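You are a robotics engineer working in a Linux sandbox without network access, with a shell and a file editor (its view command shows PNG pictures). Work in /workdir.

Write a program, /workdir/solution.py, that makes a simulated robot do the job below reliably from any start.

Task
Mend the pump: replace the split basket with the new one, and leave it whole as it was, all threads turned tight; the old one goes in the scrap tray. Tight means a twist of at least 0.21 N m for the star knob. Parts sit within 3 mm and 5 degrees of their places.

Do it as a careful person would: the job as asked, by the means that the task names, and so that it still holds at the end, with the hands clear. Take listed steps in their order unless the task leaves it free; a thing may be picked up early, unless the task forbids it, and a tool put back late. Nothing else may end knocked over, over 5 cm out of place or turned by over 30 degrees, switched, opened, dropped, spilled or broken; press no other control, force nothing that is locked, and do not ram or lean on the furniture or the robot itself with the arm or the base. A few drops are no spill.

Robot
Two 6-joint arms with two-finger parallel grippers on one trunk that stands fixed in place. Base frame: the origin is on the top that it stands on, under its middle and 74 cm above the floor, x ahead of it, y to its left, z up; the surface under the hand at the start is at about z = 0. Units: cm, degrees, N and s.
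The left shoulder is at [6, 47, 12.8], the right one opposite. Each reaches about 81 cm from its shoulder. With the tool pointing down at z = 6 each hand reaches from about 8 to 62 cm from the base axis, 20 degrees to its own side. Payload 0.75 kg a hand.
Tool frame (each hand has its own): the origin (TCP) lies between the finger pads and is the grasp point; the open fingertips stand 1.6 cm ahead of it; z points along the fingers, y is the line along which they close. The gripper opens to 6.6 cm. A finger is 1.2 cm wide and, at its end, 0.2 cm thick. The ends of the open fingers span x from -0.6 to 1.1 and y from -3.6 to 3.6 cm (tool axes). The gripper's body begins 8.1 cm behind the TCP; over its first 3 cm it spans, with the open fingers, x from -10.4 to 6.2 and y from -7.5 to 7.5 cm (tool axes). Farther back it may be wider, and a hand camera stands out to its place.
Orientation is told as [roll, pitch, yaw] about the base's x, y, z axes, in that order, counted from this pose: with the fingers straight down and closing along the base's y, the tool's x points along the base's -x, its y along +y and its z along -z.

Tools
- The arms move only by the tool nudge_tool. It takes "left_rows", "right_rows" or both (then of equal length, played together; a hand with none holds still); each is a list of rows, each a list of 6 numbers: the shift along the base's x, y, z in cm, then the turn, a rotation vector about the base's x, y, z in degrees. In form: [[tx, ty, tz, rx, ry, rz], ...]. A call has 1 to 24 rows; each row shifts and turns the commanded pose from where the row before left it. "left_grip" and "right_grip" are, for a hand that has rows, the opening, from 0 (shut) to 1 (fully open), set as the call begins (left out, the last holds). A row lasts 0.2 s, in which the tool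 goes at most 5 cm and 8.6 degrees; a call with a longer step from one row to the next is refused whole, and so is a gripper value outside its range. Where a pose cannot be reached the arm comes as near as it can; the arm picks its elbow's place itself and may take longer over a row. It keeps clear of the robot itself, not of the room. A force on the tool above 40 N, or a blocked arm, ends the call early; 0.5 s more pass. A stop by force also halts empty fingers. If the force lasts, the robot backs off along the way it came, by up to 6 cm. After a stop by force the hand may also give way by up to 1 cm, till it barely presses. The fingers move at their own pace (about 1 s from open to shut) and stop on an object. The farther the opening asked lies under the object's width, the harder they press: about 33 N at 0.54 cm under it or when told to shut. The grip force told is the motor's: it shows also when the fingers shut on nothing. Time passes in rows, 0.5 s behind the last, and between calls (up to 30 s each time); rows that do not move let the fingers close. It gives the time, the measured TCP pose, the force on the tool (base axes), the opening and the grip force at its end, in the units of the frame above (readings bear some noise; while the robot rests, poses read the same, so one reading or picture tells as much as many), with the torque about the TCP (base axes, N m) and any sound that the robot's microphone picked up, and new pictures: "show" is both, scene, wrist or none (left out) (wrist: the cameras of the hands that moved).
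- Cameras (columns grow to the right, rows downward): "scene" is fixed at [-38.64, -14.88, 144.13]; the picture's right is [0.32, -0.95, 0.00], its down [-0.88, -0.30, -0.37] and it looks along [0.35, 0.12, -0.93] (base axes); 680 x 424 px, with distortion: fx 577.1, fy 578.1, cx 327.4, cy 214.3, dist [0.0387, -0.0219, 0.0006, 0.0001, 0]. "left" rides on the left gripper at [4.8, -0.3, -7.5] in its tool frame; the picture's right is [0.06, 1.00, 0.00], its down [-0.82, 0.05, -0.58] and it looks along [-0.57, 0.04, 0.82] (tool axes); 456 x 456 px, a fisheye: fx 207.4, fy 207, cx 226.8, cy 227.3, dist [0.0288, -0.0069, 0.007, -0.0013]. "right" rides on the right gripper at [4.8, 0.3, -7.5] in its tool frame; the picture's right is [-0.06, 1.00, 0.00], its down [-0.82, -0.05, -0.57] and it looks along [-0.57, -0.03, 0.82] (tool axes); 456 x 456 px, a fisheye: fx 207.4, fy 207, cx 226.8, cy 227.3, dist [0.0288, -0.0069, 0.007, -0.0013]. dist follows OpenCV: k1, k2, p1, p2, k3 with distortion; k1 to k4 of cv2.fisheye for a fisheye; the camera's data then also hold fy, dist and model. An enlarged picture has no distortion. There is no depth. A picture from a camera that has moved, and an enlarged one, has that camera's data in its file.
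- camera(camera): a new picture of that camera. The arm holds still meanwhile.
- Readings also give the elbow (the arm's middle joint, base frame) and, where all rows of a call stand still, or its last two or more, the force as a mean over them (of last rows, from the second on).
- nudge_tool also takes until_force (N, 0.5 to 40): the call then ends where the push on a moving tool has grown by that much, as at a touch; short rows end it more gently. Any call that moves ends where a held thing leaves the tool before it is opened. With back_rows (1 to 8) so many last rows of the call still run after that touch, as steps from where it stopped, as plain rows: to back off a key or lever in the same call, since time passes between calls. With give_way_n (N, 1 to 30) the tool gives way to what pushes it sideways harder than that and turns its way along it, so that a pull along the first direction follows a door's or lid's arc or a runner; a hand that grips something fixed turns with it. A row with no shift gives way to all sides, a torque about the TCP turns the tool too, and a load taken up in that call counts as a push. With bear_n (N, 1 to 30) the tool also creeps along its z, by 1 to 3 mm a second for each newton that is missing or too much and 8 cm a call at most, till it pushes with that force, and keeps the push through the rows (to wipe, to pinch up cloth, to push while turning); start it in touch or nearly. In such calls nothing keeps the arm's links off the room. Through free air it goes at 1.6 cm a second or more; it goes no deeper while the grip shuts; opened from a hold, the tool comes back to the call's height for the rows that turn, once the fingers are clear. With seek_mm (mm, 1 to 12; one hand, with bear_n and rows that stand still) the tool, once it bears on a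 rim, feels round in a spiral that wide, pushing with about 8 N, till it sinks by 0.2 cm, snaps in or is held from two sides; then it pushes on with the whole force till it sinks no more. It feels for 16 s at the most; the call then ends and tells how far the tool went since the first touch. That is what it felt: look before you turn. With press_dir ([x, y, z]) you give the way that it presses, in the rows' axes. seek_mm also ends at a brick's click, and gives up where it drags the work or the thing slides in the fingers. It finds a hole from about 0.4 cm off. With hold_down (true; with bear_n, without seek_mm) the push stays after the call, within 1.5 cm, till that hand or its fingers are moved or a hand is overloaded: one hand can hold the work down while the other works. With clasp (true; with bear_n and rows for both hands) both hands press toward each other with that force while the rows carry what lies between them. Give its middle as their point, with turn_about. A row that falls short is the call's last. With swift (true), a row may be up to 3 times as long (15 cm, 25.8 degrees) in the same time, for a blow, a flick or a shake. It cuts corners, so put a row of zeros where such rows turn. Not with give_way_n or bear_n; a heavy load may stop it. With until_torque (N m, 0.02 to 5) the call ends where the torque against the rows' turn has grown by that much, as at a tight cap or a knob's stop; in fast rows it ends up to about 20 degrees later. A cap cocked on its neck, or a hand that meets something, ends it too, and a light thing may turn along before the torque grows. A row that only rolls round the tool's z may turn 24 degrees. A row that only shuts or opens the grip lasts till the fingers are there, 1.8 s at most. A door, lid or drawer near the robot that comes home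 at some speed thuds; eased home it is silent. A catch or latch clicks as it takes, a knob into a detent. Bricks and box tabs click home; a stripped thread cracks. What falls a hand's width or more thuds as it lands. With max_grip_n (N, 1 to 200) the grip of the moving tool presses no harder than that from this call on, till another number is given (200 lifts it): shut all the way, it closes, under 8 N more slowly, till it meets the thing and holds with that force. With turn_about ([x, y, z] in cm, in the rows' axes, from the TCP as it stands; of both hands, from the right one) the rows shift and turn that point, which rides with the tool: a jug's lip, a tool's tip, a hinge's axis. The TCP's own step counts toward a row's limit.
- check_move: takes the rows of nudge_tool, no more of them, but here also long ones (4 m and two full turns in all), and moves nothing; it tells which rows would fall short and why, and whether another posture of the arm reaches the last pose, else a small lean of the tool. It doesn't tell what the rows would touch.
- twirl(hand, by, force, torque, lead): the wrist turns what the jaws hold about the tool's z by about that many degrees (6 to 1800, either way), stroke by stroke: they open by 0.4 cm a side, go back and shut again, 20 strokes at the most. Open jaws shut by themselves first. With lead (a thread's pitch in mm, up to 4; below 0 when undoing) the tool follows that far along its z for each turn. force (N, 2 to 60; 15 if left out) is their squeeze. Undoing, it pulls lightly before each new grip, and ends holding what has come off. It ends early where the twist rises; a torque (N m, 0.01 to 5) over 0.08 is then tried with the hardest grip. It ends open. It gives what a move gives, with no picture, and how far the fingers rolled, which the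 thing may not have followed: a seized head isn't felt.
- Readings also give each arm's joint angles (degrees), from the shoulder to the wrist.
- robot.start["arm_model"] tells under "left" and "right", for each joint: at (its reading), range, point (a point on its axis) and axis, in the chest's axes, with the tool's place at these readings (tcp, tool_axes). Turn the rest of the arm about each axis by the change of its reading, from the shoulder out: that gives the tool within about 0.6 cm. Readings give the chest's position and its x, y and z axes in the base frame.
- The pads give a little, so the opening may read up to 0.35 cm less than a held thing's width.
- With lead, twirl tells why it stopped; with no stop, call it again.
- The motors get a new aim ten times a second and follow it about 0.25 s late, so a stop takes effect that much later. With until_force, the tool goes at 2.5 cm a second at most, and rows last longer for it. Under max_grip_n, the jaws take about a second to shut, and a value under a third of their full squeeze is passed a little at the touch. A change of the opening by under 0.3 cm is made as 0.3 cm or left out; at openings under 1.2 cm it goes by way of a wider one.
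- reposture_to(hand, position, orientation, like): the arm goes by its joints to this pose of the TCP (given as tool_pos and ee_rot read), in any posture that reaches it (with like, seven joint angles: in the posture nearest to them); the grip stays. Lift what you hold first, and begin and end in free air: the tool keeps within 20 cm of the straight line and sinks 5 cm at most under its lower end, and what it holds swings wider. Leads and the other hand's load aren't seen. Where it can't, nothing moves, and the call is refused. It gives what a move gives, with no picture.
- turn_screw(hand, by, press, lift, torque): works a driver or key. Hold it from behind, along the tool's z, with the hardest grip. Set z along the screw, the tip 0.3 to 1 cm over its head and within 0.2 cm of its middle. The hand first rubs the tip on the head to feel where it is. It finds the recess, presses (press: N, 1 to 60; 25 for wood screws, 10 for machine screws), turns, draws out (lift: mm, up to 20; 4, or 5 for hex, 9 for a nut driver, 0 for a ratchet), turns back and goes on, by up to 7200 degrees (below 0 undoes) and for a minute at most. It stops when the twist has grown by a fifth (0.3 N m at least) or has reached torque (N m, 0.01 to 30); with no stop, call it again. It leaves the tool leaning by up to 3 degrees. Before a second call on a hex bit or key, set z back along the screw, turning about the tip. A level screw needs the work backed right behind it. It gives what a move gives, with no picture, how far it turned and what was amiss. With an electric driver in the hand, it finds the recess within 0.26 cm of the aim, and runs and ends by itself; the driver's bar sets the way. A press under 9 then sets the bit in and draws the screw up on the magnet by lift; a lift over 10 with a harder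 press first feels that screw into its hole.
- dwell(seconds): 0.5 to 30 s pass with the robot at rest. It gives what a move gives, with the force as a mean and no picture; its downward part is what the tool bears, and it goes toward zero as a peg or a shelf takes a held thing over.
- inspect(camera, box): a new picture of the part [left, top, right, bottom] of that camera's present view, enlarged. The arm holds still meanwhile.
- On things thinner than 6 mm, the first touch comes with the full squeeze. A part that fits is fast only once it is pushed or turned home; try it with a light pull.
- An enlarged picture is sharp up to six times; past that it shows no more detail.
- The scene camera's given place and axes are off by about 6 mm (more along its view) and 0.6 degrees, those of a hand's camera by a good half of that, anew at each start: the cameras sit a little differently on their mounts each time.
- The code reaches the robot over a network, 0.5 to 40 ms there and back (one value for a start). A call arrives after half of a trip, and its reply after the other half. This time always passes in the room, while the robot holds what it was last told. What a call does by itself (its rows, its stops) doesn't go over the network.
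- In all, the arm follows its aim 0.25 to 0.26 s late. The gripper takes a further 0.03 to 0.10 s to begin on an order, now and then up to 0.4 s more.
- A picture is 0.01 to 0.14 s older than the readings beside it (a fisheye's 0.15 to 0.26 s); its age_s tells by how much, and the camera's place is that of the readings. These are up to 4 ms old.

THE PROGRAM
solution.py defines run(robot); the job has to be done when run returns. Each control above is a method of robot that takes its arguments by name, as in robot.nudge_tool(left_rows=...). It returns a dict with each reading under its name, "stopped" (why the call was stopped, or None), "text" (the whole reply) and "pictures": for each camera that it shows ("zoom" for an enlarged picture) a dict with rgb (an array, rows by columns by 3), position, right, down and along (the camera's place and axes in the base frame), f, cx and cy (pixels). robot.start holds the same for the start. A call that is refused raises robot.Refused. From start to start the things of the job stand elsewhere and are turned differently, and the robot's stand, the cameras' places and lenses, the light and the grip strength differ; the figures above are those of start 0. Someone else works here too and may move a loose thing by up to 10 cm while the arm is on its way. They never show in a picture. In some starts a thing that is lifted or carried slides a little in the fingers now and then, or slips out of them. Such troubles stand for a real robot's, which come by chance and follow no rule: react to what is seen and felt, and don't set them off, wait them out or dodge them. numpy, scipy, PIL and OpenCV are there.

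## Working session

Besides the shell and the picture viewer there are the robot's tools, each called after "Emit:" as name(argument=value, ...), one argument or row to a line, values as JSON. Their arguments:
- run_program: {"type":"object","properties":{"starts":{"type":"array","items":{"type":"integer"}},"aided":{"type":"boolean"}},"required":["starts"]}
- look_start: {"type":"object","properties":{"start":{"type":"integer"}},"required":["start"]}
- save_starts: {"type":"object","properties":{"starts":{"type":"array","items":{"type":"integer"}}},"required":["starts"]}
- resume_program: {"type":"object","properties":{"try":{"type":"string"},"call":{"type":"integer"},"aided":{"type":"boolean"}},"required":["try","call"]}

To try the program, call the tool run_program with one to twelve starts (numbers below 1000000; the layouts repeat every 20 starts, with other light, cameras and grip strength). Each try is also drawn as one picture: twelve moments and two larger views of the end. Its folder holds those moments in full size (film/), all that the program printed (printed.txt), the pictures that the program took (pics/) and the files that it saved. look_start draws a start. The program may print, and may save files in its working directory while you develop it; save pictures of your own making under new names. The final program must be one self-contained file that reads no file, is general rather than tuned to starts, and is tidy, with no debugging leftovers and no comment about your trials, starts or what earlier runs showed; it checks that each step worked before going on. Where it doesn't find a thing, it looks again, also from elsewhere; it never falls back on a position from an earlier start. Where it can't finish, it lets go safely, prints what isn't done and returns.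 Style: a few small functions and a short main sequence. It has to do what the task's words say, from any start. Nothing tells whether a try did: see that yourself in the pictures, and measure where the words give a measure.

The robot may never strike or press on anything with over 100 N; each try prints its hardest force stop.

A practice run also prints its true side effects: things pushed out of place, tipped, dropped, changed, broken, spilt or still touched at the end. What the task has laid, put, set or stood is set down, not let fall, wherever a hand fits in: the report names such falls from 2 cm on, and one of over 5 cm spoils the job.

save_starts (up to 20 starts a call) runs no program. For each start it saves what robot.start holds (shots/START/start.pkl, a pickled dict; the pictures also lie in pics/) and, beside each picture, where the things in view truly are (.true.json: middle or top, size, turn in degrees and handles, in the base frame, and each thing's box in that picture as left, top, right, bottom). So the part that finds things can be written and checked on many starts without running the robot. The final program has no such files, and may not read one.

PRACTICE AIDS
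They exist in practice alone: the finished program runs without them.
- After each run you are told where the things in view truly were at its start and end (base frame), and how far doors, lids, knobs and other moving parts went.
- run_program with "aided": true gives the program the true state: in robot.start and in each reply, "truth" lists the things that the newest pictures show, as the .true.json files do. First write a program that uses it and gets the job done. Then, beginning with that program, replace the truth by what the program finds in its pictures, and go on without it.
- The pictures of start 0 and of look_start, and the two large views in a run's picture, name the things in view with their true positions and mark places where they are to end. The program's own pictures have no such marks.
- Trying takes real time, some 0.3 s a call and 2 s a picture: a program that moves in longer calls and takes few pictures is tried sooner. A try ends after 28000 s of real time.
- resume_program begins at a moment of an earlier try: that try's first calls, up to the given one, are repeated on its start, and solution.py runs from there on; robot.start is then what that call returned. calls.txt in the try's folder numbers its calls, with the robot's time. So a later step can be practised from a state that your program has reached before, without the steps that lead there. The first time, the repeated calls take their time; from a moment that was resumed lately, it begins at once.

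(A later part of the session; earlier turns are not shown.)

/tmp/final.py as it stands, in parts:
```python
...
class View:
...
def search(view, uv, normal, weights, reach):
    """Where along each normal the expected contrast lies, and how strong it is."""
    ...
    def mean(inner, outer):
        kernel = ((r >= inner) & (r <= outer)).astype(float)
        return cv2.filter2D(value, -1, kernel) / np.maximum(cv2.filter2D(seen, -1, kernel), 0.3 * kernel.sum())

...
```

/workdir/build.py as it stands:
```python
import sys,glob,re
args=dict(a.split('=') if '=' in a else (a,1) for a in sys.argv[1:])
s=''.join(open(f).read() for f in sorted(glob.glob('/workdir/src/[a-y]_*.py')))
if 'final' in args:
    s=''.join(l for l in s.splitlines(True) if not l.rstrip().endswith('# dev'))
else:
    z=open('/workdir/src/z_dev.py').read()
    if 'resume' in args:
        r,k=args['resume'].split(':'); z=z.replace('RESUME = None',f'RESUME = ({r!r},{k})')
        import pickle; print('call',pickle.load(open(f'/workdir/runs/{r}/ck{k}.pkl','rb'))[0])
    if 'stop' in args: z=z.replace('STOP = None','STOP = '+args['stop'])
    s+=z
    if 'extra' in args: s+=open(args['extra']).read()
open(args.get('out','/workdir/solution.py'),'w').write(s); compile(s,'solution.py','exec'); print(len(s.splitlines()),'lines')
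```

Emit:
run_program(
  starts=[152,153,154,155,156,157,158,159,160,161,162,163],
  aided=true,
)

```text
start 152: the program ran to its end; ended at 903 s after 685 calls; force stops 0; side effects: none; picture: runs/044_start152/film.png
truly, at the start (base frame, cm): new basket middle [22.1, 31.5, 4.0], turned 135.0 degrees; strainer lid middle [26.0, 9.0, 14.4], turned -90.0 degrees; star knob middle [26.0, 15.8, 15.1], turned -90.0 degrees; star knob middle [26.0, 2.2, 15.1], turned -90.0 degrees; poolpump scrap top [16.1, -13.3, 0.4], turned -104.0 degrees; pool pump middle [36.4, 9.0, 7.3], turned -90.0 degrees; pool pump leaflet middle [53.9, 42.7, 13.3], turned -97.0 degrees
truly, at the end (base frame, cm): strainer lid middle [26.0, 9.0, 14.4], turned -90.0 degrees; star knob middle [26.0, 15.8, 15.1], turned 74.0 degrees; star knob middle [26.0, 2.2, 15.1], turned 16.0 degrees; split basket middle [16.3, -13.2, 4.4], turned -90.0 degrees; poolpump scrap top [16.1, -13.3, 0.4], turned -104.0 degrees; pool pump leaflet middle [53.9, 42.7, 13.3], turned -97.0 degrees; scrap tray middle [16.1, -13.3, 1.4], turned -104.0 degrees; pool pump middle [36.4, 9.0, 7.3], turned -90.0 degrees
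The pump is mended.
t 903 cpu 26 calls 685 pics 59

start 153: the program ran to its end; ended at 907 s after 746 calls; force stops 0; side effects: none; picture: runs/044_start153/film.png
truly, at the start (base frame, cm): new basket middle [12.7, 21.6, 4.0], turned -178.0 degrees; strainer lid middle [16.0, 4.0, 14.4], turned -90.0 degrees; star knob middle [16.0, 10.8, 15.1], turned -90.0 degrees; star knob middle [16.0, -2.8, 15.1], turned -90.0 degrees; poolpump scrap top [21.8, -27.5, 0.4], turned -77.0 degrees; pool pump middle [26.4, 4.0, 7.3], turned -90.0 degrees; pool pump leaflet middle [43.6, 40.1, 13.3], turned -97.0 degrees; scrap tray middle [21.8, -27.5, 1.4], turned -77.0 degrees
truly, at the end (base frame, cm): strainer lid middle [16.0, 3.9, 14.4], turned -89.0 degrees; star knob middle [16.0, 10.8, 15.1], turned 75.0 degrees; star knob middle [16.0, -2.8, 15.1], turned 78.0 degrees; split basket middle [21.7, -27.1, 4.4], turned -107.0 degrees; poolpump scrap top [21.8, -27.5, 0.4], turned -77.0 degrees; pool pump leaflet middle [43.6, 40.1, 13.3], turned -97.0 degrees; scrap tray middle [21.8, -27.5, 1.4], turned -77.0 degrees; pool pump middle [26.4, 4.0, 7.3], turned -90.0 degrees
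Trouble: the left star knob does not go into its seat.
Trouble: the left star knob does not go into its seat.
Trouble: the left star knob does not go into its seat.
The pump is mended.
t 907 cpu 29 calls 746 pics 69

start 154: the program ran to its end; ended at 845 s after 688 calls; force stops 0; side effects: none; picture: runs/044_start154/film.png
truly, at the start (base frame, cm): new basket middle [16.7, 25.0, 4.0], turned -103.0 degrees; strainer lid middle [21.0, 4.0, 14.4], turned -90.0 degrees; star knob middle [21.0, 10.8, 15.1], turned -90.0 degrees; star knob middle [21.0, -2.8, 15.1], turned -90.0 degrees; poolpump scrap top [21.7, -19.5, 0.4], turned -116.0 degrees; pool pump middle [31.4, 4.0, 7.3], turned -90.0 degrees; pool pump leaflet middle [43.8, 36.5, 13.3], turned -108.0 degrees; scrap tray middle [21.7, -19.5, 1.4], turned -116.0 degrees
truly, at the end (base frame, cm): strainer lid middle [21.0, 4.0, 14.4], turned -90.0 degrees; star knob middle [21.0, 10.8, 15.1], turned 60.0 degrees; star knob middle [21.0, -2.8, 15.1], turned 14.0 degrees; split basket middle [21.8, -19.5, 4.4], turned -99.0 degrees; poolpump scrap top [21.7, -19.5, 0.4], turned -116.0 degrees; pool pump leaflet middle [43.8, 36.5, 13.3], turned -108.0 degrees; scrap tray middle [21.7, -19.5, 1.4], turned -116.0 degrees; pool pump middle [31.4, 4.0, 7.3], turned -90.0 degrees
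The pump is mended.
t 844 cpu 28 calls 688 pics 60

start 155: the program ran to its end; ended at 876 s after 688 calls; force stops 0; side effects: none; picture: runs/044_start155/film.png
truly, at the start (base frame, cm): new basket middle [9.0, 20.2, 4.0], turned 83.0 degrees; strainer lid middle [16.0, 4.0, 14.4], turned -90.0 degrees; star knob middle [16.0, 10.8, 15.1], turned -90.0 degrees; star knob middle [16.0, -2.8, 15.1], turned -90.0 degrees; poolpump scrap top [9.4, -20.4, 0.4], turned -86.0 degrees; pool pump middle [26.4, 4.0, 7.3], turned -90.0 degrees; pool pump leaflet middle [41.8, 38.9, 13.3], turned -73.0 degrees
truly, at the end (base frame, cm): strainer lid middle [16.1, 3.9, 14.4], turned -90.0 degrees; star knob middle [16.0, 10.8, 15.1], turned 80.0 degrees; star knob middle [16.0, -2.8, 15.1], turned 76.0 degrees; split basket middle [9.6, -20.3, 4.4], turned -75.0 degrees; poolpump scrap top [9.4, -20.4, 0.4], turned -86.0 degrees; pool pump leaflet middle [41.8, 38.9, 13.3], turned -73.0 degrees; scrap tray middle [9.4, -20.4, 1.4], turned -86.0 degrees; pool pump middle [26.4, 4.0, 7.3], turned -90.0 degrees
The pump is mended.
t 876 cpu 34 calls 688 pics 64

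start 156: the program ran to its end; ended at 882 s after 694 calls; force stops 0; side effects: none; picture: runs/044_start156/film.png
truly, at the start (base frame, cm): new basket middle [19.7, 23.8, 4.0], turned -6.0 degrees; strainer lid middle [21.0, -1.0, 14.4], turned -90.0 degrees; star knob middle [21.0, 5.8, 15.1], turned -90.0 degrees; star knob middle [21.0, -7.8, 15.1], turned -90.0 degrees; poolpump scrap top [15.9, -29.0, 0.4], turned -115.0 degrees; pool pump middle [31.4, -1.0, 7.3], turned -90.0 degrees; scrap tray middle [15.9, -29.0, 1.4], turned -115.0 degrees; pool pump leaflet middle [39.0, 36.4, 13.3], turned -95.0 degrees
truly, at the end (base frame, cm): strainer lid middle [21.1, -0.9, 14.4], turned -90.0 degrees; star knob middle [21.0, 5.8, 15.1], turned -104.0 degrees; star knob middle [21.0, -7.8, 15.1], turned -163.0 degrees; split basket middle [16.1, -28.6, 4.4], turned -98.0 degrees; poolpump scrap top [15.9, -29.0, 0.4], turned -115.0 degrees; pool pump leaflet middle [39.0, 36.4, 13.3], turned -95.0 degrees; scrap tray middle [15.9, -29.0, 1.4], turned -115.0 degrees
Trouble: the right hand was stopped in row 1 (right hand): the held thing left the tool; the commanded pose is now the measured one.
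The pump is mended.
t 882 cpu 28 calls 694 pics 60

start 157: the program ran to its end; ended at 898 s after 718 calls; force stops 0; side effects: none; picture: runs/044_start157/film.png
truly, at the start (base frame, cm): new basket middle [22.2, 30.1, 4.0], turned 107.0 degrees; strainer lid middle [16.0, 4.0, 14.4], turned -90.0 degrees; star knob middle [16.0, 10.8, 15.1], turned -90.0 degrees; star knob middle [16.0, -2.8, 15.1], turned -90.0 degrees; poolpump scrap top [20.1, -21.7, 0.4], turned -75.0 degrees; pool pump middle [26.4, 4.0, 7.3], turned -90.0 degrees; pool pump leaflet middle [43.9, 38.0, 13.3], turned -89.0 degrees; scrap tray middle [20.1, -21.7, 1.4], turned -75.0 degrees
truly, at the end (base frame, cm): strainer lid middle [16.0, 4.0, 14.4], turned -90.0 degrees; star knob middle [16.0, 10.8, 15.1], turned -46.0 degrees; star knob middle [16.0, -2.8, 15.1], turned 76.0 degrees; split basket middle [20.3, -21.8, 4.4], turned -106.0 degrees; poolpump scrap top [20.1, -21.7, 0.4], turned -75.0 degrees; pool pump leaflet middle [43.9, 38.0, 13.3], turned -89.0 degrees; scrap tray middle [20.1, -21.7, 1.4], turned -75.0 degrees; pool pump middle [26.4, 4.0, 7.3], turned -90.0 degrees
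Trouble: the left star knob does not go into its seat.
Trouble: the left star knob does not go into its seat.
The pump is mended.
t 898 cpu 49 calls 718 pics 70

start 158: the program ran to its end; ended at 867 s after 697 calls; force stops 0; side effects: none; picture: runs/044_start158/film.png
truly, at the start (base frame, cm): new basket middle [25.2, 18.1, 4.0], turned -110.0 degrees; strainer lid middle [21.0, -1.0, 14.4], turned -90.0 degrees; star knob middle [21.0, 5.8, 15.1], turned -90.0 degrees; star knob middle [21.0, -7.8, 15.1], turned -90.0 degrees; poolpump scrap top [15.7, -21.8, 0.4], turned -58.0 degrees; pool pump middle [31.4, -1.0, 7.3], turned -90.0 degrees; scrap tray middle [15.7, -21.8, 1.4], turned -58.0 degrees; pool pump leaflet middle [51.4, 31.0, 13.3], turned -89.0 degrees
truly, at the end (base frame, cm): strainer lid middle [21.0, -1.0, 14.4], turned -90.0 degrees; star knob middle [21.0, 5.8, 15.1], turned -109.0 degrees; star knob middle [21.0, -7.8, 15.1], turned 78.0 degrees; split basket middle [15.8, -21.6, 4.4], turned -91.0 degrees; poolpump scrap top [15.7, -21.8, 0.4], turned -58.0 degrees; pool pump leaflet middle [51.4, 31.0, 13.3], turned -89.0 degrees; scrap tray middle [15.7, -21.8, 1.4], turned -58.0 degrees; garden sliding door middle [46.7, 76.3, 39.4], slid to 125.0 (shut 0.0, open 125.0)
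truly, parts that move: garden sliding door slides from 0 (shut) to 1250 (open) mm: 1250 at the start, 1250 to 1250 on the way, 1250 at the end
The pump is mended.
t 866 cpu 27 calls 697 pics 59

start 159: the program ran to its end; ended at 851 s after 661 calls; force stops 0; side effects: none; picture: runs/044_start159/film.png
truly, at the start (base frame, cm): new basket middle [17.4, 20.1, 4.0], turned -142.0 degrees; strainer lid middle [16.0, 4.0, 14.4], turned -90.0 degrees; star knob middle [16.0, 10.8, 15.1], turned -90.0 degrees; star knob middle [16.0, -2.8, 15.1], turned -90.0 degrees; poolpump scrap top [22.9, -24.6, 0.4], turned -65.0 degrees; pool pump middle [26.4, 4.0, 7.3], turned -90.0 degrees; scrap tray middle [22.9, -24.6, 1.4], turned -65.0 degrees; pool pump leaflet middle [44.4, 37.5, 13.3], turned -93.0 degrees
truly, at the end (base frame, cm): strainer lid middle [15.9, 4.1, 14.4], turned -90.0 degrees; star knob middle [16.0, 10.8, 15.1], turned 73.0 degrees; star knob middle [16.0, -2.8, 15.1], turned 81.0 degrees; split basket middle [22.7, -24.5, 4.4], turned -105.0 degrees; poolpump scrap top [22.9, -24.6, 0.4], turned -65.0 degrees; pool pump leaflet middle [44.4, 37.5, 13.3], turned -93.0 degrees; scrap tray middle [22.9, -24.6, 1.4], turned -65.0 degrees; pool pump middle [26.4, 4.0, 7.3], turned -90.0 degrees
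The pump is mended.
t 851 cpu 29 calls 661 pics 59

start 160: the program ran to its end; ended at 838 s after 678 calls; force stops 0; side effects: none; picture: runs/044_start160/film.png
truly, at the start (base frame, cm): new basket middle [4.8, 16.5, 4.0], turned -175.0 degrees; strainer lid middle [16.0, -1.0, 14.4], turned -90.0 degrees; star knob middle [16.0, 5.8, 15.1], turned -90.0 degrees; star knob middle [16.0, -7.8, 15.1], turned -90.0 degrees; poolpump scrap top [10.4, -25.5, 0.4], turned -95.0 degrees; pool pump middle [26.4, -1.0, 7.3], turned -90.0 degrees; pool pump leaflet middle [39.7, 31.5, 13.3], turned -88.0 degrees; scrap tray middle [10.4, -25.5, 1.4], turned -95.0 degrees
truly, at the end (base frame, cm): strainer lid middle [16.0, -1.0, 14.4], turned -90.0 degrees; star knob middle [16.0, 5.8, 15.1], turned 72.0 degrees; star knob middle [16.0, -7.8, 15.1], turned 78.0 degrees; split basket middle [10.8, -25.2, 4.4], turned -90.0 degrees; poolpump scrap top [10.4, -25.5, 0.4], turned -95.0 degrees; pool pump leaflet middle [39.7, 31.5, 13.3], turned -88.0 degrees; scrap tray middle [10.4, -25.5, 1.4], turned -95.0 degrees; garden sliding door middle [41.7, 76.3, 39.4], slid to 125.0 (shut 0.0, open 125.0)
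truly, parts that move: garden sliding door slides from 0 (shut) to 1250 (open) mm: 1250 at the start, 1250 to 1250 on the way, 1250 at the end
The pump is mended.
t 838 cpu 27 calls 678 pics 60

start 161: the program ran to its end; ended at 890 s after 726 calls; force stops 0; side effects: none; picture: runs/044_start161/film.png
truly, at the start (base frame, cm): new basket middle [15.8, 19.9, 4.0], turned -2.0 degrees; strainer lid middle [16.0, -1.0, 14.4], turned -90.0 degrees; star knob middle [16.0, 5.8, 15.1], turned -90.0 degrees; star knob middle [16.0, -7.8, 15.1], turned -90.0 degrees; poolpump scrap top [21.5, -28.3, 0.4], turned -115.0 degrees; pool pump middle [26.4, -1.0, 7.3], turned -90.0 degrees; scrap tray middle [21.5, -28.3, 1.4], turned -115.0 degrees; pool pump leaflet middle [45.2, 32.8, 13.3], turned -91.0 degrees
truly, at the end (base frame, cm): strainer lid middle [16.1, -1.0, 14.4], turned -90.0 degrees; star knob middle [16.0, 5.8, 15.1], turned 72.0 degrees; star knob middle [16.0, -7.8, 15.1], turned 81.0 degrees; split basket middle [21.6, -28.0, 4.4], turned -106.0 degrees; poolpump scrap top [21.5, -28.3, 0.4], turned -115.0 degrees; pool pump leaflet middle [45.2, 32.8, 13.3], turned -91.0 degrees; scrap tray middle [21.5, -28.3, 1.4], turned -115.0 degrees; garden sliding door middle [41.7, 76.3, 39.4], slid to 125.0 (shut 0.0, open 125.0)
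truly, parts that move: garden sliding door slides from 0 (shut) to 1250 (open) mm: 1250 at the start, 1250 to 1250 on the way, 1250 at the end
Trouble: the new basket does not go into its seat.
Trouble: the left star knob does not go into its seat.
Trouble: the right star knob does not go into its seat.
The pump is mended.
t 890 cpu 29 calls 726 pics 68

start 162: the program ran to its end; ended at 836 s after 665 calls; force stops 0; side effects: none; picture: runs/044_start162/film.png
truly, at the start (base frame, cm): new basket middle [17.7, 25.3, 4.0], turned -154.0 degrees; strainer lid middle [16.0, 4.0, 14.4], turned -90.0 degrees; star knob middle [16.0, 10.8, 15.1], turned -90.0 degrees; star knob middle [16.0, -2.8, 15.1], turned -90.0 degrees; poolpump scrap top [21.4, -23.8, 0.4], turned -71.0 degrees; pool pump middle [26.4, 4.0, 7.3], turned -90.0 degrees; pool pump leaflet middle [46.3, 37.1, 13.3], turned -97.0 degrees; scrap tray middle [21.4, -23.8, 1.4], turned -71.0 degrees
truly, at the end (base frame, cm): strainer lid middle [16.0, 4.0, 14.4], turned -90.0 degrees; star knob middle [16.0, 10.8, 15.1], turned 76.0 degrees; star knob middle [16.0, -2.8, 15.1], turned 63.0 degrees; split basket middle [21.3, -23.7, 4.4], turned -107.0 degrees; poolpump scrap top [21.4, -23.8, 0.4], turned -71.0 degrees; pool pump leaflet middle [46.3, 37.1, 13.3], turned -97.0 degrees; scrap tray middle [21.4, -23.8, 1.4], turned -71.0 degrees; pool pump middle [26.4, 4.0, 7.3], turned -90.0 degrees
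The pump is mended.
t 836 cpu 25 calls 665 pics 59

start 163: the program ran to its end; ended at 866 s after 707 calls; force stops 0; side effects: none; picture: runs/044_start163/film.png
truly, at the start (base frame, cm): new basket middle [27.9, 27.8, 4.0], turned 133.0 degrees; strainer lid middle [26.0, 4.0, 14.4], turned -90.0 degrees; star knob middle [26.0, 10.8, 15.1], turned -90.0 degrees; star knob middle [26.0, -2.8, 15.1], turned -90.0 degrees; poolpump scrap top [33.8, -20.9, 0.4], turned -72.0 degrees; pool pump middle [36.4, 4.0, 7.3], turned -90.0 degrees; pool pump leaflet middle [55.1, 38.1, 13.3], turned -93.0 degrees; scrap tray middle [33.8, -20.9, 1.4], turned -72.0 degrees
truly, at the end (base frame, cm): strainer lid middle [26.0, 4.1, 14.4], turned -90.0 degrees; star knob middle [26.0, 10.8, 15.1], turned 72.0 degrees; star knob middle [26.0, -2.8, 15.1], turned 79.0 degrees; split basket middle [34.4, -20.6, 4.4], turned -120.0 degrees; poolpump scrap top [33.8, -20.9, 0.4], turned -72.0 degrees; scrap tray middle [33.8, -20.9, 1.4], turned -72.0 degrees; pool pump leaflet middle [55.1, 38.1, 13.3], turned -93.0 degrees
The pump is mended.
t 866 cpu 30 calls 707 pics 59
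```

```bash
cd /workdir; for s in 153 157 161; do echo "=== $s"; awk '/STEP 7/{f=1} /screw_on/{if(f){exit}} f' runs/044_start$s/log.txt | grep -v "FAILED [il]" | awk '/lower_into_seat/{g=1} g' | cut -c1-175; done
```

```text
=== 153
 461 541.7     lower_into_seat left
 462 541.7       easiest -> (15.61 9.97 13.30 y58 t0.0) (-0.04 0.04 3.70 y0 t0.1) tool (15.62 9.92 17.00 y58 t0.1) q [ 75.   5.  96.  -4.  81. 136.]
 465 546.6       see_pump -> True q0.94 pic51 tool (-0.03 6.86 21.66 y60 t0.4)
 465 546.6       measure left left star knob -> (15.63 10.21 17.87 y58 t0.7) 0.85 pic51 d [ 0.12  0.   -0.09  0.06 -0.61 -0.01]
 465 546.6       see_load -> True off [-0.12  0.03 -0.01 -0.15 -0.7   0.03]
 465 546.6          TRUE star knob [16.0, 10.9, 19.9] foot 18.1 yaw 90.0 tilt 0
 467 548.4       settle ->  e [ 0.01 -0.09 -0.16  0.21  0.16 -0.16]
 468 549.1       see_pump -> True q0.93 pic52 tool (0.01 6.52 18.50 y60 t0.8)
 468 549.1       measure left left star knob -> (15.63 9.85 14.68 y58 t0.2) 0.89 pic52 d [ 0.01 -0.   -0.02  0.   -0.02 -0.07]
 468 549.1       see_load -> True off [-0.12  0.03  0.01 -0.15 -0.71  0.1 ]
 468 549.1          TRUE star knob [16.0, 10.5, 16.8] foot 15.0 yaw 90.0 tilt 1
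 469 550.2       settle ->  e [ 0.03 -0.07 -0.11  0.08  0.25 -0.1 ]
 474 553.9       shift -> -0.02 
 474 553.9       sink -> 0.31 e [-0.    0.03  0.29 -0.36  0.26  0.02] F [-0.7, -0.9, 1.4]
 474 553.9          TRUE star knob [16.0, 10.7, 16.3] foot 14.5 yaw 90.0 tilt 1
 475 555.0   install left
 475 555.0     lower_into_seat left
 476 555.0       easiest -> (15.60 10.01 13.30 y58 t0.0) (-0.17 0.04 3.81 y0 t0.7) tool (15.56 9.89 17.11 y58 t0.7) q [ 75.   5.  96.  -4.  80. 136.]
 478 556.5       see_pump -> True q0.95 pic53 tool (0.10 6.66 21.87 y60 t0.5)
 478 556.5       measure left left star knob -> (15.74 10.00 18.06 y58 t0.5) 0.84 pic53 d [ 0.    0.01  0.    0.02 -0.22 -0.1 ]
 478 556.5       see_load -> True off [-0.11  0.03  0.01 -0.17 -0.93  0.21]
 478 556.5          TRUE star knob [16.1, 10.6, 20.2] foot 18.3 yaw 90.0 tilt 0
 482 560.1       settle ->  e [ 0.03 -0.02  0.1   0.04  0.16  0.1 ]
 483 560.8       see_pump -> True q0.94 pic54 tool (0.02 6.66 18.78 y60 t1.0)
 483 560.8       measure left left star knob -> (15.65 9.99 14.96 y58 t0.2) 0.88 pic54 d [ 0.01 -0.01 -0.01 -0.01 -0.11 -0.05]
 483 560.8       see_load -> True off [-0.12  0.03  0.02 -0.16 -1.04  0.26]
 483 560.8          TRUE star knob [16.0, 10.6, 17.1] foot 15.2 yaw 90.0 tilt 1
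 483 560.8       settle ->  e [ 0.05 -0.03  0.06  0.15  0.1   0.1 ]
 487 564.0       shift -> 0.00 
 487 564.0       sink -> 0.24 e [-0.02  0.09  0.25 -0.11  0.01  0.24] F [1.0, -2.7, -0.9]
 487 564.0          TRUE star knob [15.9, 10.7, 16.3] foot 14.4 yaw 90.0 tilt 1
 488 565.2   install left
 488 565.2     lower_into_seat left
 489 565.2       easiest -> (15.60 10.01 13.30 y58 t0.0) (-0.19 0.04 3.82 y0 t1.1) tool (15.56 9.89 17.12 y58 t1.1) q [ 75.   5.  96.  -4.  80. 136.]
 491 566.7       see_pump -> True q0.96 pic55 tool (0.08 6.73 21.46 y60 t0.6)
 491 566.7       measure left left star knob -> (15.75 10.07 17.63 y58 t0.3) 0.90 pic55 d [ 0.01 -0.01 -0.01 -0.02  0.17  0.02]
 491 566.7       see_load -> True off [-0.14  0.02  0.03 -0.14 -0.87  0.24]
 491 566.7          TRUE star knob [16.1, 10.7, 19.8] foot 17.9 yaw 90.0 tilt 0
 493 568.5       settle ->  e [ 0.   -0.01 -0.01  0.16 -0.16 -0.18]
 494 569.2       see_pump -> True q0.96 pic56 tool (-0.04 6.62 18.72 y60 t0.7)
 494 569.2       measure left left star knob -> (15.63 9.97 14.88 y58 t0.4) 0.89 pic56 d [ 0.01  0.01 -0.01  0.03 -0.11 -0.1 ]
 494 569.2       see_load -> True off [-0.14  0.03  0.04 -0.17 -0.99  0.35]
 494 569.2          TRUE star knob [15.9, 10.6, 17.0] foot 15.2 yaw 90.0 tilt 0
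 494 569.2       settle ->  e [ 0.01 -0.04 -0.02  0.23 -0.29 -0.27]
 499 573.2       shift -> -0.02 
 499 573.2       sink -> 0.26 e [ 0.02  0.08  0.24 -0.12 -0.11 -0.03] F [-0.1, -1.3, 4.2]
 499 573.2          TRUE star knob [16.0, 10.7, 16.3] foot 14.5 yaw 90.0 tilt 1
 500 574.3   free_place left left star knob
 501 574.3     easiest -> (21.20 30.40 0.00 y-60 t0.0) (-0.21 0.04 3.84 y0 t1.0) tool (21.11 30.51 3.84 y-60 t1.0) q [ 48. -11. 143.  -5.  51.  -9.]
 501 574.3   stand left (21.20 30.40 0.00 y-60 t0.0)
 505 583.0     measure left left star knob -> (20.87 30.97 4.93 y-60 t0.5) 0.94 pic57 d [-0.14 -0.03  0.17 -0.04  0.15 -0.02]
 505 583.0     see_load -> True off [-0.   -0.   -0.13 -0.13 -0.84  0.36]
 505 583.0        TRUE star knob [20.6, 31.8, 6.7] foot 4.9 yaw -28.0 tilt 1
 506 584.1     settle ->  e [ 0.02 -0.12  0.    0.19  0.04  0.11]
 511 587.8     shift -> -0.00 
 511 587.8     sink -> 0.66 e [-0.    0.03  0.66 -0.01 -0.15  0.42] F [-0.2, -0.1, -3.7]
 511 587.8        TRUE star knob [20.9, 31.3, 1.8] foot 0.0 yaw -27.0 tilt 0
 512 588.9     let_go ->  
 512 588.9        TRUE star knob [20.9, 31.3, 1.8] foot 0.0 yaw -28.0 tilt 0
 513 589.9     shift -> 4.86 
 514 590.6     locate left star knob pic58 1 [0.77] (21.13 30.41 0.04 y-59 t0.0) tilt 0
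 514 590.6   take left left star knob
 514 590.6     approach left left star knob
 515 590.6       easiest -> (21.13 30.41 0.04 y-59 t0.0) (0.00 0.00 3.80 y-0 t0.0) tool (21.13 30.41 3.84 y-59 t0.0) q [ 48. -12. 143.  -4.  50.  -9.]
 517 592.2       locate left star knob pic59 1 [0.92] (21.18 30.37 -0.05 y-59 t0.0) tilt 0
 518 593.3     settle ->  e [-0.1  -0.03 -0.1  -0.07  0.02  0.45]
 520 594.8     settle ->  e [-0.05 -0.04 -0.04 -0.14  0.09 -0.52]
 521 595.9     close_on ->  w 2.81 (4.92 27.35 3.74 y-58 t0.2)
 522 596.9     shift -> 2.83 
 524 599.6     measure left left star knob -> (21.67 30.07 21.22 y-60 t0.7) 0.92 pic60 d [-0.11  0.01  0.02  0.03  0.78 -0.1 ]
 524 599.6     see_load -> True off [ 0.05  0.01 -0.02 -0.03  0.78  0.1 ]
 524 599.6        TRUE star knob [21.5, 31.0, 23.0] foot 21.2 yaw -28.0 tilt 0
 524 599.6   install left
 524 599.6     lower_into_seat left
 525 599.6       easiest -> (15.60 10.00 13.30 y58 t0.0) (0.11 0.01 3.78 y0 t0.8) tool (15.64 10.04 17.08 y58 t0.8) q [ 76.   5.  95.  -5.  82. 137.]
 528 605.9       see_pump -> True q0.95 pic61 tool (-0.01 6.93 21.70 y60 t0.9)
 528 605.9       measure left left star knob -> (15.61 10.22 17.83 y58 t0.9) 0.87 pic61 d [ 0.14  0.02 -0.09  0.14 -0.76 -0.21]
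 528 605.9       see_load -> True off [-0.03  0.02  0.07 -0.17  0.02  0.31]
 528 605.9          TRUE star knob [16.0, 10.9, 19.9] foot 18.1 yaw 90.0 tilt 1
 529 607.0       settle ->  e [-0.03  0.04  0.12 -0.23 -0.07  0.2 ]
 530 607.7       see_pump -> True q0.94 pic62 tool (-0.01 6.75 18.82 y61 t0.4)
 530 607.7       measure left left star knob -> (15.62 9.98 14.92 y58 t0.2) 0.90 pic62 d [ 0.02  0.   -0.03  0.03 -0.13 -0.1 ]
 530 607.7       see_load -> True off [-0.05  0.02  0.1  -0.19 -0.1   0.41]
 530 607.7          TRUE star knob [16.0, 10.7, 17.0] foot 15.2 yaw 90.0 tilt 0
 530 607.7       settle ->  e [-0.    0.    0.02 -0.14 -0.12  0.12]
 533 610.2       sink -> -0.24 e [-0.    0.09 -0.24  0.07  0.06 -0.1 ] F [0.4, -1.0, 2.4]
 533 610.2          TRUE star knob [16.0, 10.7, 15.8] foot 14.0 yaw 90.0 tilt 1
 534 611.4     let_go ->  
 534 611.4        TRUE star knob [16.0, 10.8, 15.7] foot 13.9 yaw 90.0 tilt 0
=== 157
 471 570.8     lower_into_seat left
 472 570.8       easiest -> (16.47 11.06 13.30 y61 t0.0) (0.08 0.03 3.75 y-0 t0.3) tool (16.54 11.13 17.05 y61 t0.3) q [ 73.   3.  97.   3.  79. 136.]
 475 575.1       see_pump -> True q0.94 pic58 tool (0.08 6.76 21.80 y60 t0.5)
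 475 575.1       measure left left star knob -> (16.51 10.97 17.65 y61 t1.0) 0.80 pic58 d [ 0.02 -0.   -0.4  -0.03  0.9   0.18]
 475 575.1       see_load -> True off [ 0.02  0.03  0.35 -0.01  0.57 -0.27]
 475 575.1          TRUE star knob [16.0, 10.6, 19.6] foot 17.7 yaw -30.0 tilt 3
 477 576.8       settle ->  e [-0.04  0.03 -0.16  0.07  0.04 -0.02]
 478 577.5       see_pump -> True q0.95 pic59 tool (0.01 6.80 18.92 y60 t0.6)
 478 577.5       measure left left star knob -> (16.46 11.12 14.72 y60 t0.3) 0.88 pic59 d [ 0.03  0.   -0.04  0.09 -0.27 -0.2 ]
 478 577.5       see_load -> True off [ 0.01  0.02  0.4  -0.1   0.31 -0.08]
 478 577.5          TRUE star knob [16.0, 10.6, 16.8] foot 14.9 yaw -30.0 tilt 2
 478 577.5       settle ->  e [-0.01  0.01 -0.18  0.27 -0.06 -0.25]
 483 581.5       shift -> 0.00 
 483 581.5       sink -> 0.31 e [ 0.04  0.16  0.31 -0.38 -0.19  0.27] F [-0.3, 2.9, -0.2]
 483 581.5          TRUE star knob [16.0, 10.8, 16.3] foot 14.4 yaw -30.0 tilt 2
 484 582.6   install left
 484 582.6     lower_into_seat left
 485 582.6       easiest -> (16.47 11.09 13.30 y61 t0.0) (0.03 0.03 4.20 y-0 t0.3) tool (16.49 11.09 17.50 y61 t0.3) q [ 74.   3.  96.   3.  81. 137.]
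 487 584.0       see_pump -> True q0.93 pic60 tool (0.08 6.63 22.51 y60 t0.2)
 487 584.0       measure left left star knob -> (16.52 10.91 18.31 y61 t0.2) 0.89 pic60 d [ 0.    0.01 -0.01  0.08  0.07 -0.22]
 487 584.0       see_load -> True off [ 0.    0.03  0.4  -0.17  0.37  0.14]
 487 584.0          TRUE star knob [16.0, 10.5, 20.4] foot 18.5 yaw -30.0 tilt 2
 490 586.7       settle ->  e [-0.03 -0.   -0.2   0.15  0.23  0.18]
 491 587.4       see_pump -> True q0.93 pic61 tool (-0.01 6.78 18.93 y60 t0.3)
 491 587.4       measure left left star knob -> (16.42 11.07 14.74 y61 t0.3) 0.91 pic61 d [-0.01 -0.    0.01  0.02 -0.06  0.02]
 491 587.4       see_load -> True off [ 0.01  0.03  0.39 -0.19  0.31  0.13]
 491 587.4          TRUE star knob [15.9, 10.6, 16.8] foot 14.9 yaw -30.0 tilt 2
 491 587.4       settle ->  e [-0.03 -0.02 -0.16  0.15  0.26  0.25]
 495 590.6       shift -> 0.01 
 495 590.6       sink -> 0.50 e [ 0.1  -0.04  0.5  -0.69 -0.31 -0.01] F [2.0, -1.5, 0.4]
 495 590.6          TRUE star knob [16.1, 10.5, 16.4] foot 14.5 yaw -30.0 tilt 3
 496 591.6   install left
 496 591.6     lower_into_seat left
 497 591.6       easiest -> (16.48 11.08 13.30 y61 t0.0) (0.03 0.04 4.19 y0 t0.4) tool (16.50 11.08 17.49 y61 t0.4) q [ 74.   3.  96.   3.  80. 137.]
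 499 593.0       see_pump -> True q0.94 pic62 tool (0.08 6.71 22.08 y60 t0.7)
 499 593.0       measure left left star knob -> (16.51 11.03 17.88 y60 t0.5) 0.84 pic62 d [-0.01  0.01 -0.01  0.02  0.27 -0.15]
 499 593.0       see_load -> True off [ 0.    0.04  0.4  -0.21  0.58  0.28]
 499 593.0          TRUE star knob [16.0, 10.6, 19.9] foot 18.1 yaw -30.0 tilt 2
 504 597.0       settle ->  e [-0.06  0.05  0.09  0.21  0.05 -0.16]
 505 597.7       see_pump -> True q0.88 pic63 tool (-0.03 6.76 19.21 y60 t0.6)
 505 597.7       measure left left star knob -> (16.44 11.05 15.00 y60 t0.1) 0.90 pic63 d [ 0.01 -0.01 -0.01  0.02 -0.11  0.01]
 505 597.7       see_load -> True off [-0.    0.02  0.41 -0.23  0.47  0.27]
 505 597.7          TRUE star knob [15.9, 10.6, 17.1] foot 15.2 yaw -30.0 tilt 2
 505 597.7       settle ->  e [-0.05 -0.03  0.1   0.05 -0.01 -0.09]
 509 601.0       sink -> -0.08 e [ 0.04  0.16 -0.08  0.27  0.01  0.1 ] F [1.9, -0.5, 3.6]
 509 601.0          TRUE star knob [16.0, 10.8, 15.9] foot 14.1 yaw -30.0 tilt 1
 510 602.1     let_go ->  
 510 602.1        TRUE star knob [16.0, 10.8, 15.7] foot 13.9 yaw -30.0 tilt 0
=== 161
 471 550.4     lower_into_seat left
 472 550.4       easiest -> (18.03 6.16 13.30 y61 t0.0) (-0.03 0.01 3.62 y0 t0.2) tool (18.03 6.15 16.92 y61 t0.2) q [ 74.  13.  85.   4.  84. 134.]
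 476 558.8       see_pump -> True q0.96 pic56 tool (0.01 6.76 21.58 y61 t0.3)
 476 558.8       measure left left star knob -> (18.07 6.27 17.85 y61 t0.6) 0.85 pic56 d [ 0.11  0.04 -0.1   0.11 -0.64  0.02]
 476 558.8       see_load -> True off [-0.08  0.04 -0.07 -0.14 -0.85  0.11]
 476 558.8          TRUE star knob [16.0, 5.7, 19.9] foot 18.0 yaw 90.0 tilt 1
 477 559.8       settle ->  e [-0.04  0.06  0.08  0.18 -0.08  0.17]
 478 560.5       see_pump -> True q0.91 pic57 tool (-0.08 6.77 18.56 y60 t0.8)
 478 560.5       measure left left star knob -> (18.01 6.29 14.77 y61 t0.1) 0.88 pic57 d [ 0.04 -0.   -0.05 -0.03  0.05  0.11]
 478 560.5       see_load -> True off [-0.13  0.04 -0.02 -0.11 -0.8  -0.01]
 478 560.5          TRUE star knob [15.9, 5.7, 16.9] foot 15.0 yaw 90.0 tilt 1
 480 562.2       settle ->  e [-0.    0.03  0.07 -0.17  0.01  0.15]
 485 565.8       shift -> -0.00 
 485 565.8       sink -> 0.44 e [-0.05 -0.04  0.44 -0.44 -0.06 -0.04] F [-3.3, 8.3, 2.4]
 485 565.8          TRUE star knob [15.9, 5.6, 16.4] foot 14.5 yaw 90.0 tilt 2
 486 566.9   install left
 486 566.9     lower_into_seat left
 487 566.9       easiest -> (18.06 6.18 13.30 y61 t0.0) (-0.18 0.05 3.78 y-0 t0.8) tool (18.03 6.05 17.08 y61 t0.8) q [ 73.  12.  85.   4.  84. 133.]
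 489 568.3       see_pump -> True q0.93 pic58 tool (-0.03 6.63 21.77 y60 t0.3)
 489 568.3       measure left left star knob -> (18.06 6.16 18.00 y61 t0.7) 0.87 pic58 d [-0.01  0.01  0.02  0.04 -0.16  0.04]
 489 568.3       see_load -> True off [-0.11  0.05 -0.03 -0.15 -0.96 -0.05]
 489 568.3          TRUE star knob [16.0, 5.6, 20.1] foot 18.2 yaw 90.0 tilt 1
 494 572.4       settle ->  e [ 0.07 -0.06 -0.04 -0.03 -0.18 -0.08]
 495 573.1       see_pump -> True q0.93 pic59 tool (0.04 6.54 18.64 y60 t1.2)
 495 573.1       measure left left star knob -> (18.18 6.02 14.87 y61 t0.4) 0.82 pic59 d [-0.   -0.   -0.01 -0.01  0.02  0.1 ]
 495 573.1       see_load -> True off [-0.11  0.05 -0.03 -0.13 -0.93 -0.15]
 495 573.1          TRUE star knob [16.1, 5.5, 17.0] foot 15.1 yaw 90.0 tilt 2
 496 574.2       settle ->  e [-0.04 -0.04  0.01  0.01 -0.02  0.11]
 499 576.3       sink -> -0.03 e [ 0.03  0.16 -0.03  0.08  0.07 -0.02] F [-0.1, -1.9, 3.0]
 499 576.3          TRUE star knob [16.1, 5.8, 16.0] foot 14.1 yaw 90.0 tilt 2
 500 577.4     let_go ->  
 500 577.4        TRUE star knob [16.0, 5.8, 15.7] foot 13.9 yaw 91.0 tilt 0
```

```bash
cd /workdir; awk '/STEP 5/{f=1} /STEP 6/{exit} f' runs/044_start161/log.txt | cut -c1-175; grep -B14 -A30 "held thing left" runs/044_start156/log.txt | cut -c1-175 | head -70
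```

```text
 378 449.9 === STEP 5 fit the new basket
 378 449.9 transfer left new basket
 381 454.9   take left new basket
 381 454.9     approach left new basket
 382 454.9       easiest -> (17.28 20.62 0.15 y-75 t0.0) (0.67 0.00 7.67 y-0 t5.0) tool (17.28 20.62 7.85 y-75 t5.0) q [ 66.  -9. 130.   5.  56. -10.]
 386 460.5       locate new basket pic40 1 [0.95] (17.33 20.73 0.07 y-75 t0.0) tilt 0
 387 461.5     settle ->  e [-0.07 -0.   -0.19  0.38 -0.04  0.13]
 388 462.2     settle ->  e [-0.    0.02 -0.02 -0.07  0.08  0.25]
 389 463.3     close_on ->  w 1.64 (-0.40 21.15 7.55 y-76 t4.6)
 390 464.2     shift -> 3.00 
 392 466.6     measure left new basket -> (17.38 21.02 17.44 y-75 t3.3) 0.88 pic41 d [ 0.24  0.04  0.19  0.25 -1.02 -0.03]
 392 466.6     see_load -> True off [-0.12  0.01 -0.18 -0.25 -1.02  0.06]
 392 466.6        TRUE new basket [15.9, 20.1, 21.4] foot 17.1 yaw -2.0 tilt 4
 392 466.6   install left
 392 466.6     lower_into_seat left
 393 466.6       easiest -> (18.02 -0.28 6.70 y-74 t0.0) (0.41 0.04 7.50 y0 t4.0) tool (17.98 -0.18 14.21 y-74 t4.0) q [76. 24. 74.  4. 81.  1.]
 397 471.0       see_pump -> True q0.97 pic42 tool (-0.04 -0.06 24.02 y-75 t3.9)
 397 471.0       measure left new basket -> (18.11 -0.62 16.52 y-74 t0.1) 0.88 pic42 d [-0.02  0.01  0.01  0.02  0.01  0.02]
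 397 471.0       see_load -> True off [-0.1   0.01 -0.19 -0.27 -1.01  0.04]
 397 471.0          TRUE new basket [16.0, -1.2, 20.4] foot 16.3 yaw -1.0 tilt 1
 398 472.1       settle ->  e [-0.05  0.02  0.03  0.27  0.12  0.12]
 399 472.8       see_pump -> True q0.98 pic43 tool (-0.10 0.09 21.05 y-75 t3.9)
 399 472.8       measure left new basket -> (18.07 -0.51 13.56 y-74 t0.3) 0.89 pic43 d [-0.01  0.01  0.01  0.14  0.14 -0.04]
 399 472.8       see_load -> True off [-0.11  0.01 -0.2  -0.4  -0.87  0.09]
 399 472.8          TRUE new basket [16.0, -1.0, 17.5] foot 13.4 yaw -1.0 tilt 1
 402 475.4       settle ->  e [ 0.02 -0.05  0.   -0.03 -0.09 -0.05]
 403 476.1       see_pump -> True q0.90 pic44 tool (-0.00 0.03 15.65 y-75 t4.2)
 403 476.1       measure left new basket -> (18.18 -0.65 8.17 y-74 t0.1) 0.91 pic44 d [ 0.   -0.01  0.   -0.01 -0.07 -0.02]
 403 476.1       see_load -> True off [-0.1  -0.   -0.21 -0.39 -0.95  0.11]
 403 476.1          TRUE new basket [16.0, -1.1, 12.1] foot 8.0 yaw -1.0 tilt 1
 403 476.1       settle ->  e [ 0.02 -0.06 -0.03 -0.11 -0.08  0.  ]
 408 480.0       shift -> 0.00 
 408 480.0       sink -> 0.21 e [-0.    0.09  0.21  0.03 -0.23 -0.01] F [-0.8, 3.6, -2.0]
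 408 480.0          TRUE new basket [16.1, -1.2, 11.1] foot 6.6 yaw -1.0 tilt 5
 408 480.0       FAILED lower_into_seat the new basket does not go into its seat
 408 480.0     FAILED install the new basket does not go into its seat
 409 481.4   install left
 409 481.4     lower_into_seat left
 410 481.4       easiest -> (18.15 -0.57 6.70 y-74 t0.0) (0.44 0.05 7.47 y0 t4.1) tool (18.12 -0.49 14.19 y-74 t4.1) q [76. 24. 73.  4. 81.  1.]
 412 482.9       see_pump -> True q0.99 pic45 tool (0.15 -0.08 24.01 y-75 t3.5)
 412 482.9       measure left new basket -> (18.50 -1.30 16.56 y-74 t4.8) 0.86 pic45 d [ 0.63  0.03  0.04  0.09 -5.35  0.09]
 412 482.9       see_load -> True off [-0.01  0.01 -0.22 -0.48 -6.3   0.05]
 412 482.9          TRUE new basket [16.3, -1.4, 20.4] foot 16.0 yaw -1.0 tilt 4
 415 485.3       settle ->  e [-0.05  0.03 -0.03  0.33  0.05 -0.07]
 416 486.0       see_pump -> True q0.99 pic46 tool (-0.07 0.04 20.99 y-75 t1.7)
 416 486.0       measure left new basket -> (18.10 -0.54 13.52 y-74 t0.5) 0.85 pic46 d [-0.01  0.01  0.01  0.03  0.16 -0.03]
 416 486.0       see_load -> True off [-0.02  0.01 -0.23 -0.51 -6.14  0.08]
 416 486.0          TRUE new basket [16.0, -1.0, 17.4] foot 13.3 yaw -1.0 tilt 1
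 419 488.5       settle ->  e [ 0.01  0.08 -0.05  0.09 -0.08 -0.07]
 420 489.2       see_pump -> True q0.94 pic47 tool (-0.03 0.08 15.62 y-75 t1.3)
 420 489.2       measure left new basket -> (18.16 -0.55 8.14 y-74 t0.1) 0.90 pic47 d [-0.   -0.01 -0.01 -0.02 -0.09  0.03]
 420 489.2       see_load -> True off [-0.01  0.01 -0.22 -0.49 -6.23  0.05]
 420 489.2          TRUE new basket [16.0, -1.0, 12.1] foot 8.0 yaw -1.0 tilt 0
 420 489.2       settle ->  e [-0.02  0.06 -0.06  0.03 -0.08 -0.05]
 425 493.1       sink -> -0.12 e [ 0.05  0.09 -0.12  0.19  0.07  0.01] F [-1.3, 9.8, -0.3]
 425 493.1          TRUE new basket [16.1, -1.0, 10.7] foot 6.7 yaw -1.0 tilt 0
 426 494.2     let_go ->  
 427 495.1     shift -> 4.98 
 427 495.1     check_seat left new basket
 428 495.9       see_pump -> True q0.95 pic48 tool (0.04 0.04 19.12 y-75 t1.8)
 428 495.9       measure left new basket -> (18.17 -0.65 6.80 y-74 t0.8) 0.88 pic48 d [ 0.02  0.01  0.1  -0.74 -0.26  0.11]
 324 404.9 === STEP 3 take off the lid
 324 404.9 free_place right lid
 328 411.8   see_leaflet ->  (30.00 36.00 0.00 y-3 t0.0)
 331 415.8   see_leaflet ->  (30.00 36.00 0.00 y-3 t0.0)
 332 415.8   easiest -> (40.80 -28.80 0.00 y30 t0.0) (0.00 0.00 5.35 y-0 t0.0) tool (40.80 -28.80 5.35 y30 t0.0) q [ 28.  14. 106.  -3.  60.  -4.]
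 332 415.8 transfer right lid
 332 415.8   take right lid
 332 415.8     approach right lid
 333 415.8       easiest -> (20.32 -0.44 11.80 y1 t0.0) (0.00 0.00 5.35 y-0 t0.0) tool (20.32 -0.44 17.15 y1 t0.0) q [73. 26. 64. -3. 90. 70.]
 336 421.1       see_pump -> True q0.94 pic28 tool (-0.07 0.12 20.88 y0 t0.3)
 336 421.1       measure right lid -> (20.31 -0.49 11.82 y1 t0.0) 0.98 pic28 d [ 0.    0.    0.02  0.02  0.01 -0.15]
 337 422.2     settle ->  e [-0.06 -0.07  0.01  0.34 -0.04  0.24]
 340 424.4     settle ->  e [ 0.07  0.    0.07  0.03  0.05 -0.14]
 341 425.5     close_on ->  w 1.32 (0.11 0.04 17.23 y-0 t0.1)
 342 427.1     !! stopped stopped in row 1 (right hand): the held thing left the tool; the commanded pose is now the measured one
 342 427.1     FAILED shift the right hand was stopped in row 1 (right hand): the held thing left the tool; the commanded pose is now the measured one
 342 427.1     FAILED take the right hand was stopped in row 1 (right hand): the held thing left the tool; the commanded pose is now the measured one
 344 429.2   take right lid
 344 429.2     approach right lid
 345 429.2       easiest -> (20.31 -0.50 11.80 y1 t0.0) (0.00 0.00 5.35 y-0 t0.0) tool (20.31 -0.50 17.15 y1 t0.0) q [73. 26. 64. -3. 90. 70.]
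 347 430.9       see_pump -> True q0.89 pic29 tool (-0.03 -0.17 20.98 y0 t0.4)
 347 430.9       measure right lid -> (20.30 -0.45 11.80 y1 t0.1) 0.97 pic29 d [-0.01  0.03  0.   -0.14 -0.   -0.64]
 347 430.9        TRUE strainer lid [21.0, -0.9, 14.4] foot 11.8 yaw -91.0 tilt 0
 348 431.8     settle ->  e [ 0.05  0.02  0.04 -0.1   0.03  0.07]
 349 432.6     settle ->  e [-0.01 -0.09 -0.07 -0.09 -0.06 -0.05]
 350 433.7     close_on ->  w 1.32 (-0.03 -0.08 17.04 y-1 t0.1)
 350 433.7        TRUE strainer lid [21.0, -1.1, 14.4] foot 11.8 yaw -91.0 tilt 0
 351 434.4     shift -> 3.02 
 353 436.1     measure right lid -> (20.31 -0.46 19.54 y1 t0.3) 0.99 pic30 d [-0.   -0.01  0.07 -0.18  0.43  0.18]
 353 436.1     see_load -> True off [-0.04  0.   -0.07  0.18  0.43 -0.18]
 353 436.1        TRUE strainer lid [21.0, -0.9, 22.2] foot 19.5 yaw -91.0 tilt 0
 353 436.1   stand right (40.80 -28.80 0.00 y30 t0.0)
 356 441.9     measure right lid -> (40.81 -28.79 4.99 y30 t0.5) 0.99 pic31 d [-0.   -0.    0.01  0.08  0.27 -0.05]
 356 441.9     see_load -> True off [-0.06 -0.01 -0.07  0.1   0.7  -0.13]
 356 441.9        TRUE strainer lid [41.0, -29.6, 7.6] foot 4.9 yaw -61.0 tilt 1
 357 442.9     settle ->  e [-0.07 -0.01  0.13  0.05 -0.    0.45]
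 362 446.6     shift -> 0.02 
 362 446.6     sink -> 0.69 e [ 0.13  0.08  0.7   0.15 -0.26 -0.25] F [5.1, 3.3, 0.1]
 362 446.6        TRUE strainer lid [41.1, -29.5, 2.6] foot 0.0 yaw -62.0 tilt 0
 363 447.7     let_go ->  
 363 447.7        TRUE strainer lid [41.2, -29.5, 2.6] foot 0.0 yaw -62.0 tilt 0
 364 448.6     shift -> 4.51 
 365 449.3     locate lid pic32 1 [0.9] (40.95 -28.76 0.00 y30 t0.0) tilt 0
 365 449.3 === STEP 4 scrap the split basket
 365 449.3 transfer right split basket
 365 449.3   take right split basket
 365 449.3     approach right split basket
```

```bash
cd /workdir; cat > dev/bias.py <<'E'
import re,glob,sys,numpy as np,collections
np.set_printoptions(precision=2,suppress=True,linewidth=200)
G=collections.defaultdict(list)
for d in sorted(sum([glob.glob('runs/%s_*/log.txt'%r) for r in sys.argv[1:]],[])):
    part=None
    for l in open(d):
        m=re.search(r'=== STEP \d+ (.*)',l)
        if m: part=m.group(1); side=None
        m=re.search(r'lower_into_seat (\w+)',l)
        if m and 'FAILED' not in l: side=m.group(1)
        if 'stand ' in l: side=None
        m=re.search(r'see_pump.*tool \(\S+ \S+ \S+ y(\S+)',l)
        if m: yaw=int(round(float(m.group(1))/60)*60)%360
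        m=re.search(r'sink -> (\S+) e \[(.*?)\] F \[(.*?)\]',l)
        if m and side:
            G[part,side,yaw if 'basket' not in part else ''].append([float(m.group(1)),*map(float,m.group(2).split()[:2]),float(m.group(3).split(',')[2])]); side=None
for k in sorted(G,key=str):
    X=np.array(G[k]); ok=X[:,0]<0.15
    print(k,'n',len(X),'miss',X[~ok,0],'mean',X[ok].mean(0),'sd',X[ok].std(0))
E
python3 dev/bias.py 034 039 041; echo; python3 dev/bias.py 044; python3 dev/v.py 3 1.1 - 044_start153:52,54,62 044_start157:59,61 041_start141:52
```

```text
('fit the left star knob', 'left', 0) n 18 miss [] mean [-0.04  0.03  0.    4.69] sd [0.07 0.04 0.05 2.36]
('fit the left star knob', 'left', 60) n 8 miss [0.5] mean [-0.08  0.01  0.03  5.11] sd [0.08 0.03 0.04 2.58]
('fit the lid', 'left', 0) n 14 miss [] mean [ 0.05 -0.01  0.01  4.16] sd [0.02 0.04 0.04 4.59]
('fit the lid', 'right', 0) n 12 miss [] mean [0.02 0.01 0.   4.45] sd [0.02 0.04 0.05 4.32]
('fit the new basket', 'left', '') n 26 miss [] mean [ 0.07 -0.   -0.02  5.12] sd [0.02 0.05 0.04 4.81]
('fit the right star knob', 'left', 0) n 1 miss [] mean [-0.01  0.08  0.    4.9 ] sd [0. 0. 0. 0.]
('fit the right star knob', 'left', 60) n 1 miss [] mean [-0.09 -0.01  0.06  5.5 ] sd [0. 0. 0. 0.]
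('fit the right star knob', 'right', 180) n 22 miss [0.5  0.5  0.33] mean [-0.05 -0.06 -0.01  5.83] sd [0.05 0.03 0.03 2.92]

('fit the left star knob', 'left', 60) n 18 miss [0.31 0.24 0.26 0.31 0.5  0.44] mean [-0.07 -0.01  0.07  4.67] sd [0.09 0.04 0.05 2.71]
('fit the lid', 'left', 0) n 8 miss [] mean [-0.05 -0.    0.    2.76] sd [0.1  0.04 0.05 2.32]
('fit the lid', 'right', 0) n 4 miss [] mean [-0.04  0.02 -0.02  1.72] sd [0.07 0.03 0.03 0.48]
('fit the new basket', 'left', '') n 13 miss [0.21] mean [-0.05 -0.    0.02  3.33] sd [0.07 0.06 0.05 2.23]
('fit the right star knob', 'left', 0) n 1 miss [] mean [-0.04  0.05  0.07  0.1 ] sd [0. 0. 0. 0.]
('fit the right star knob', 'right', 120) n 12 miss [0.6] mean [-0.01 -0.07  0.01  5.38] sd [0.06 0.02 0.04 2.44]
```

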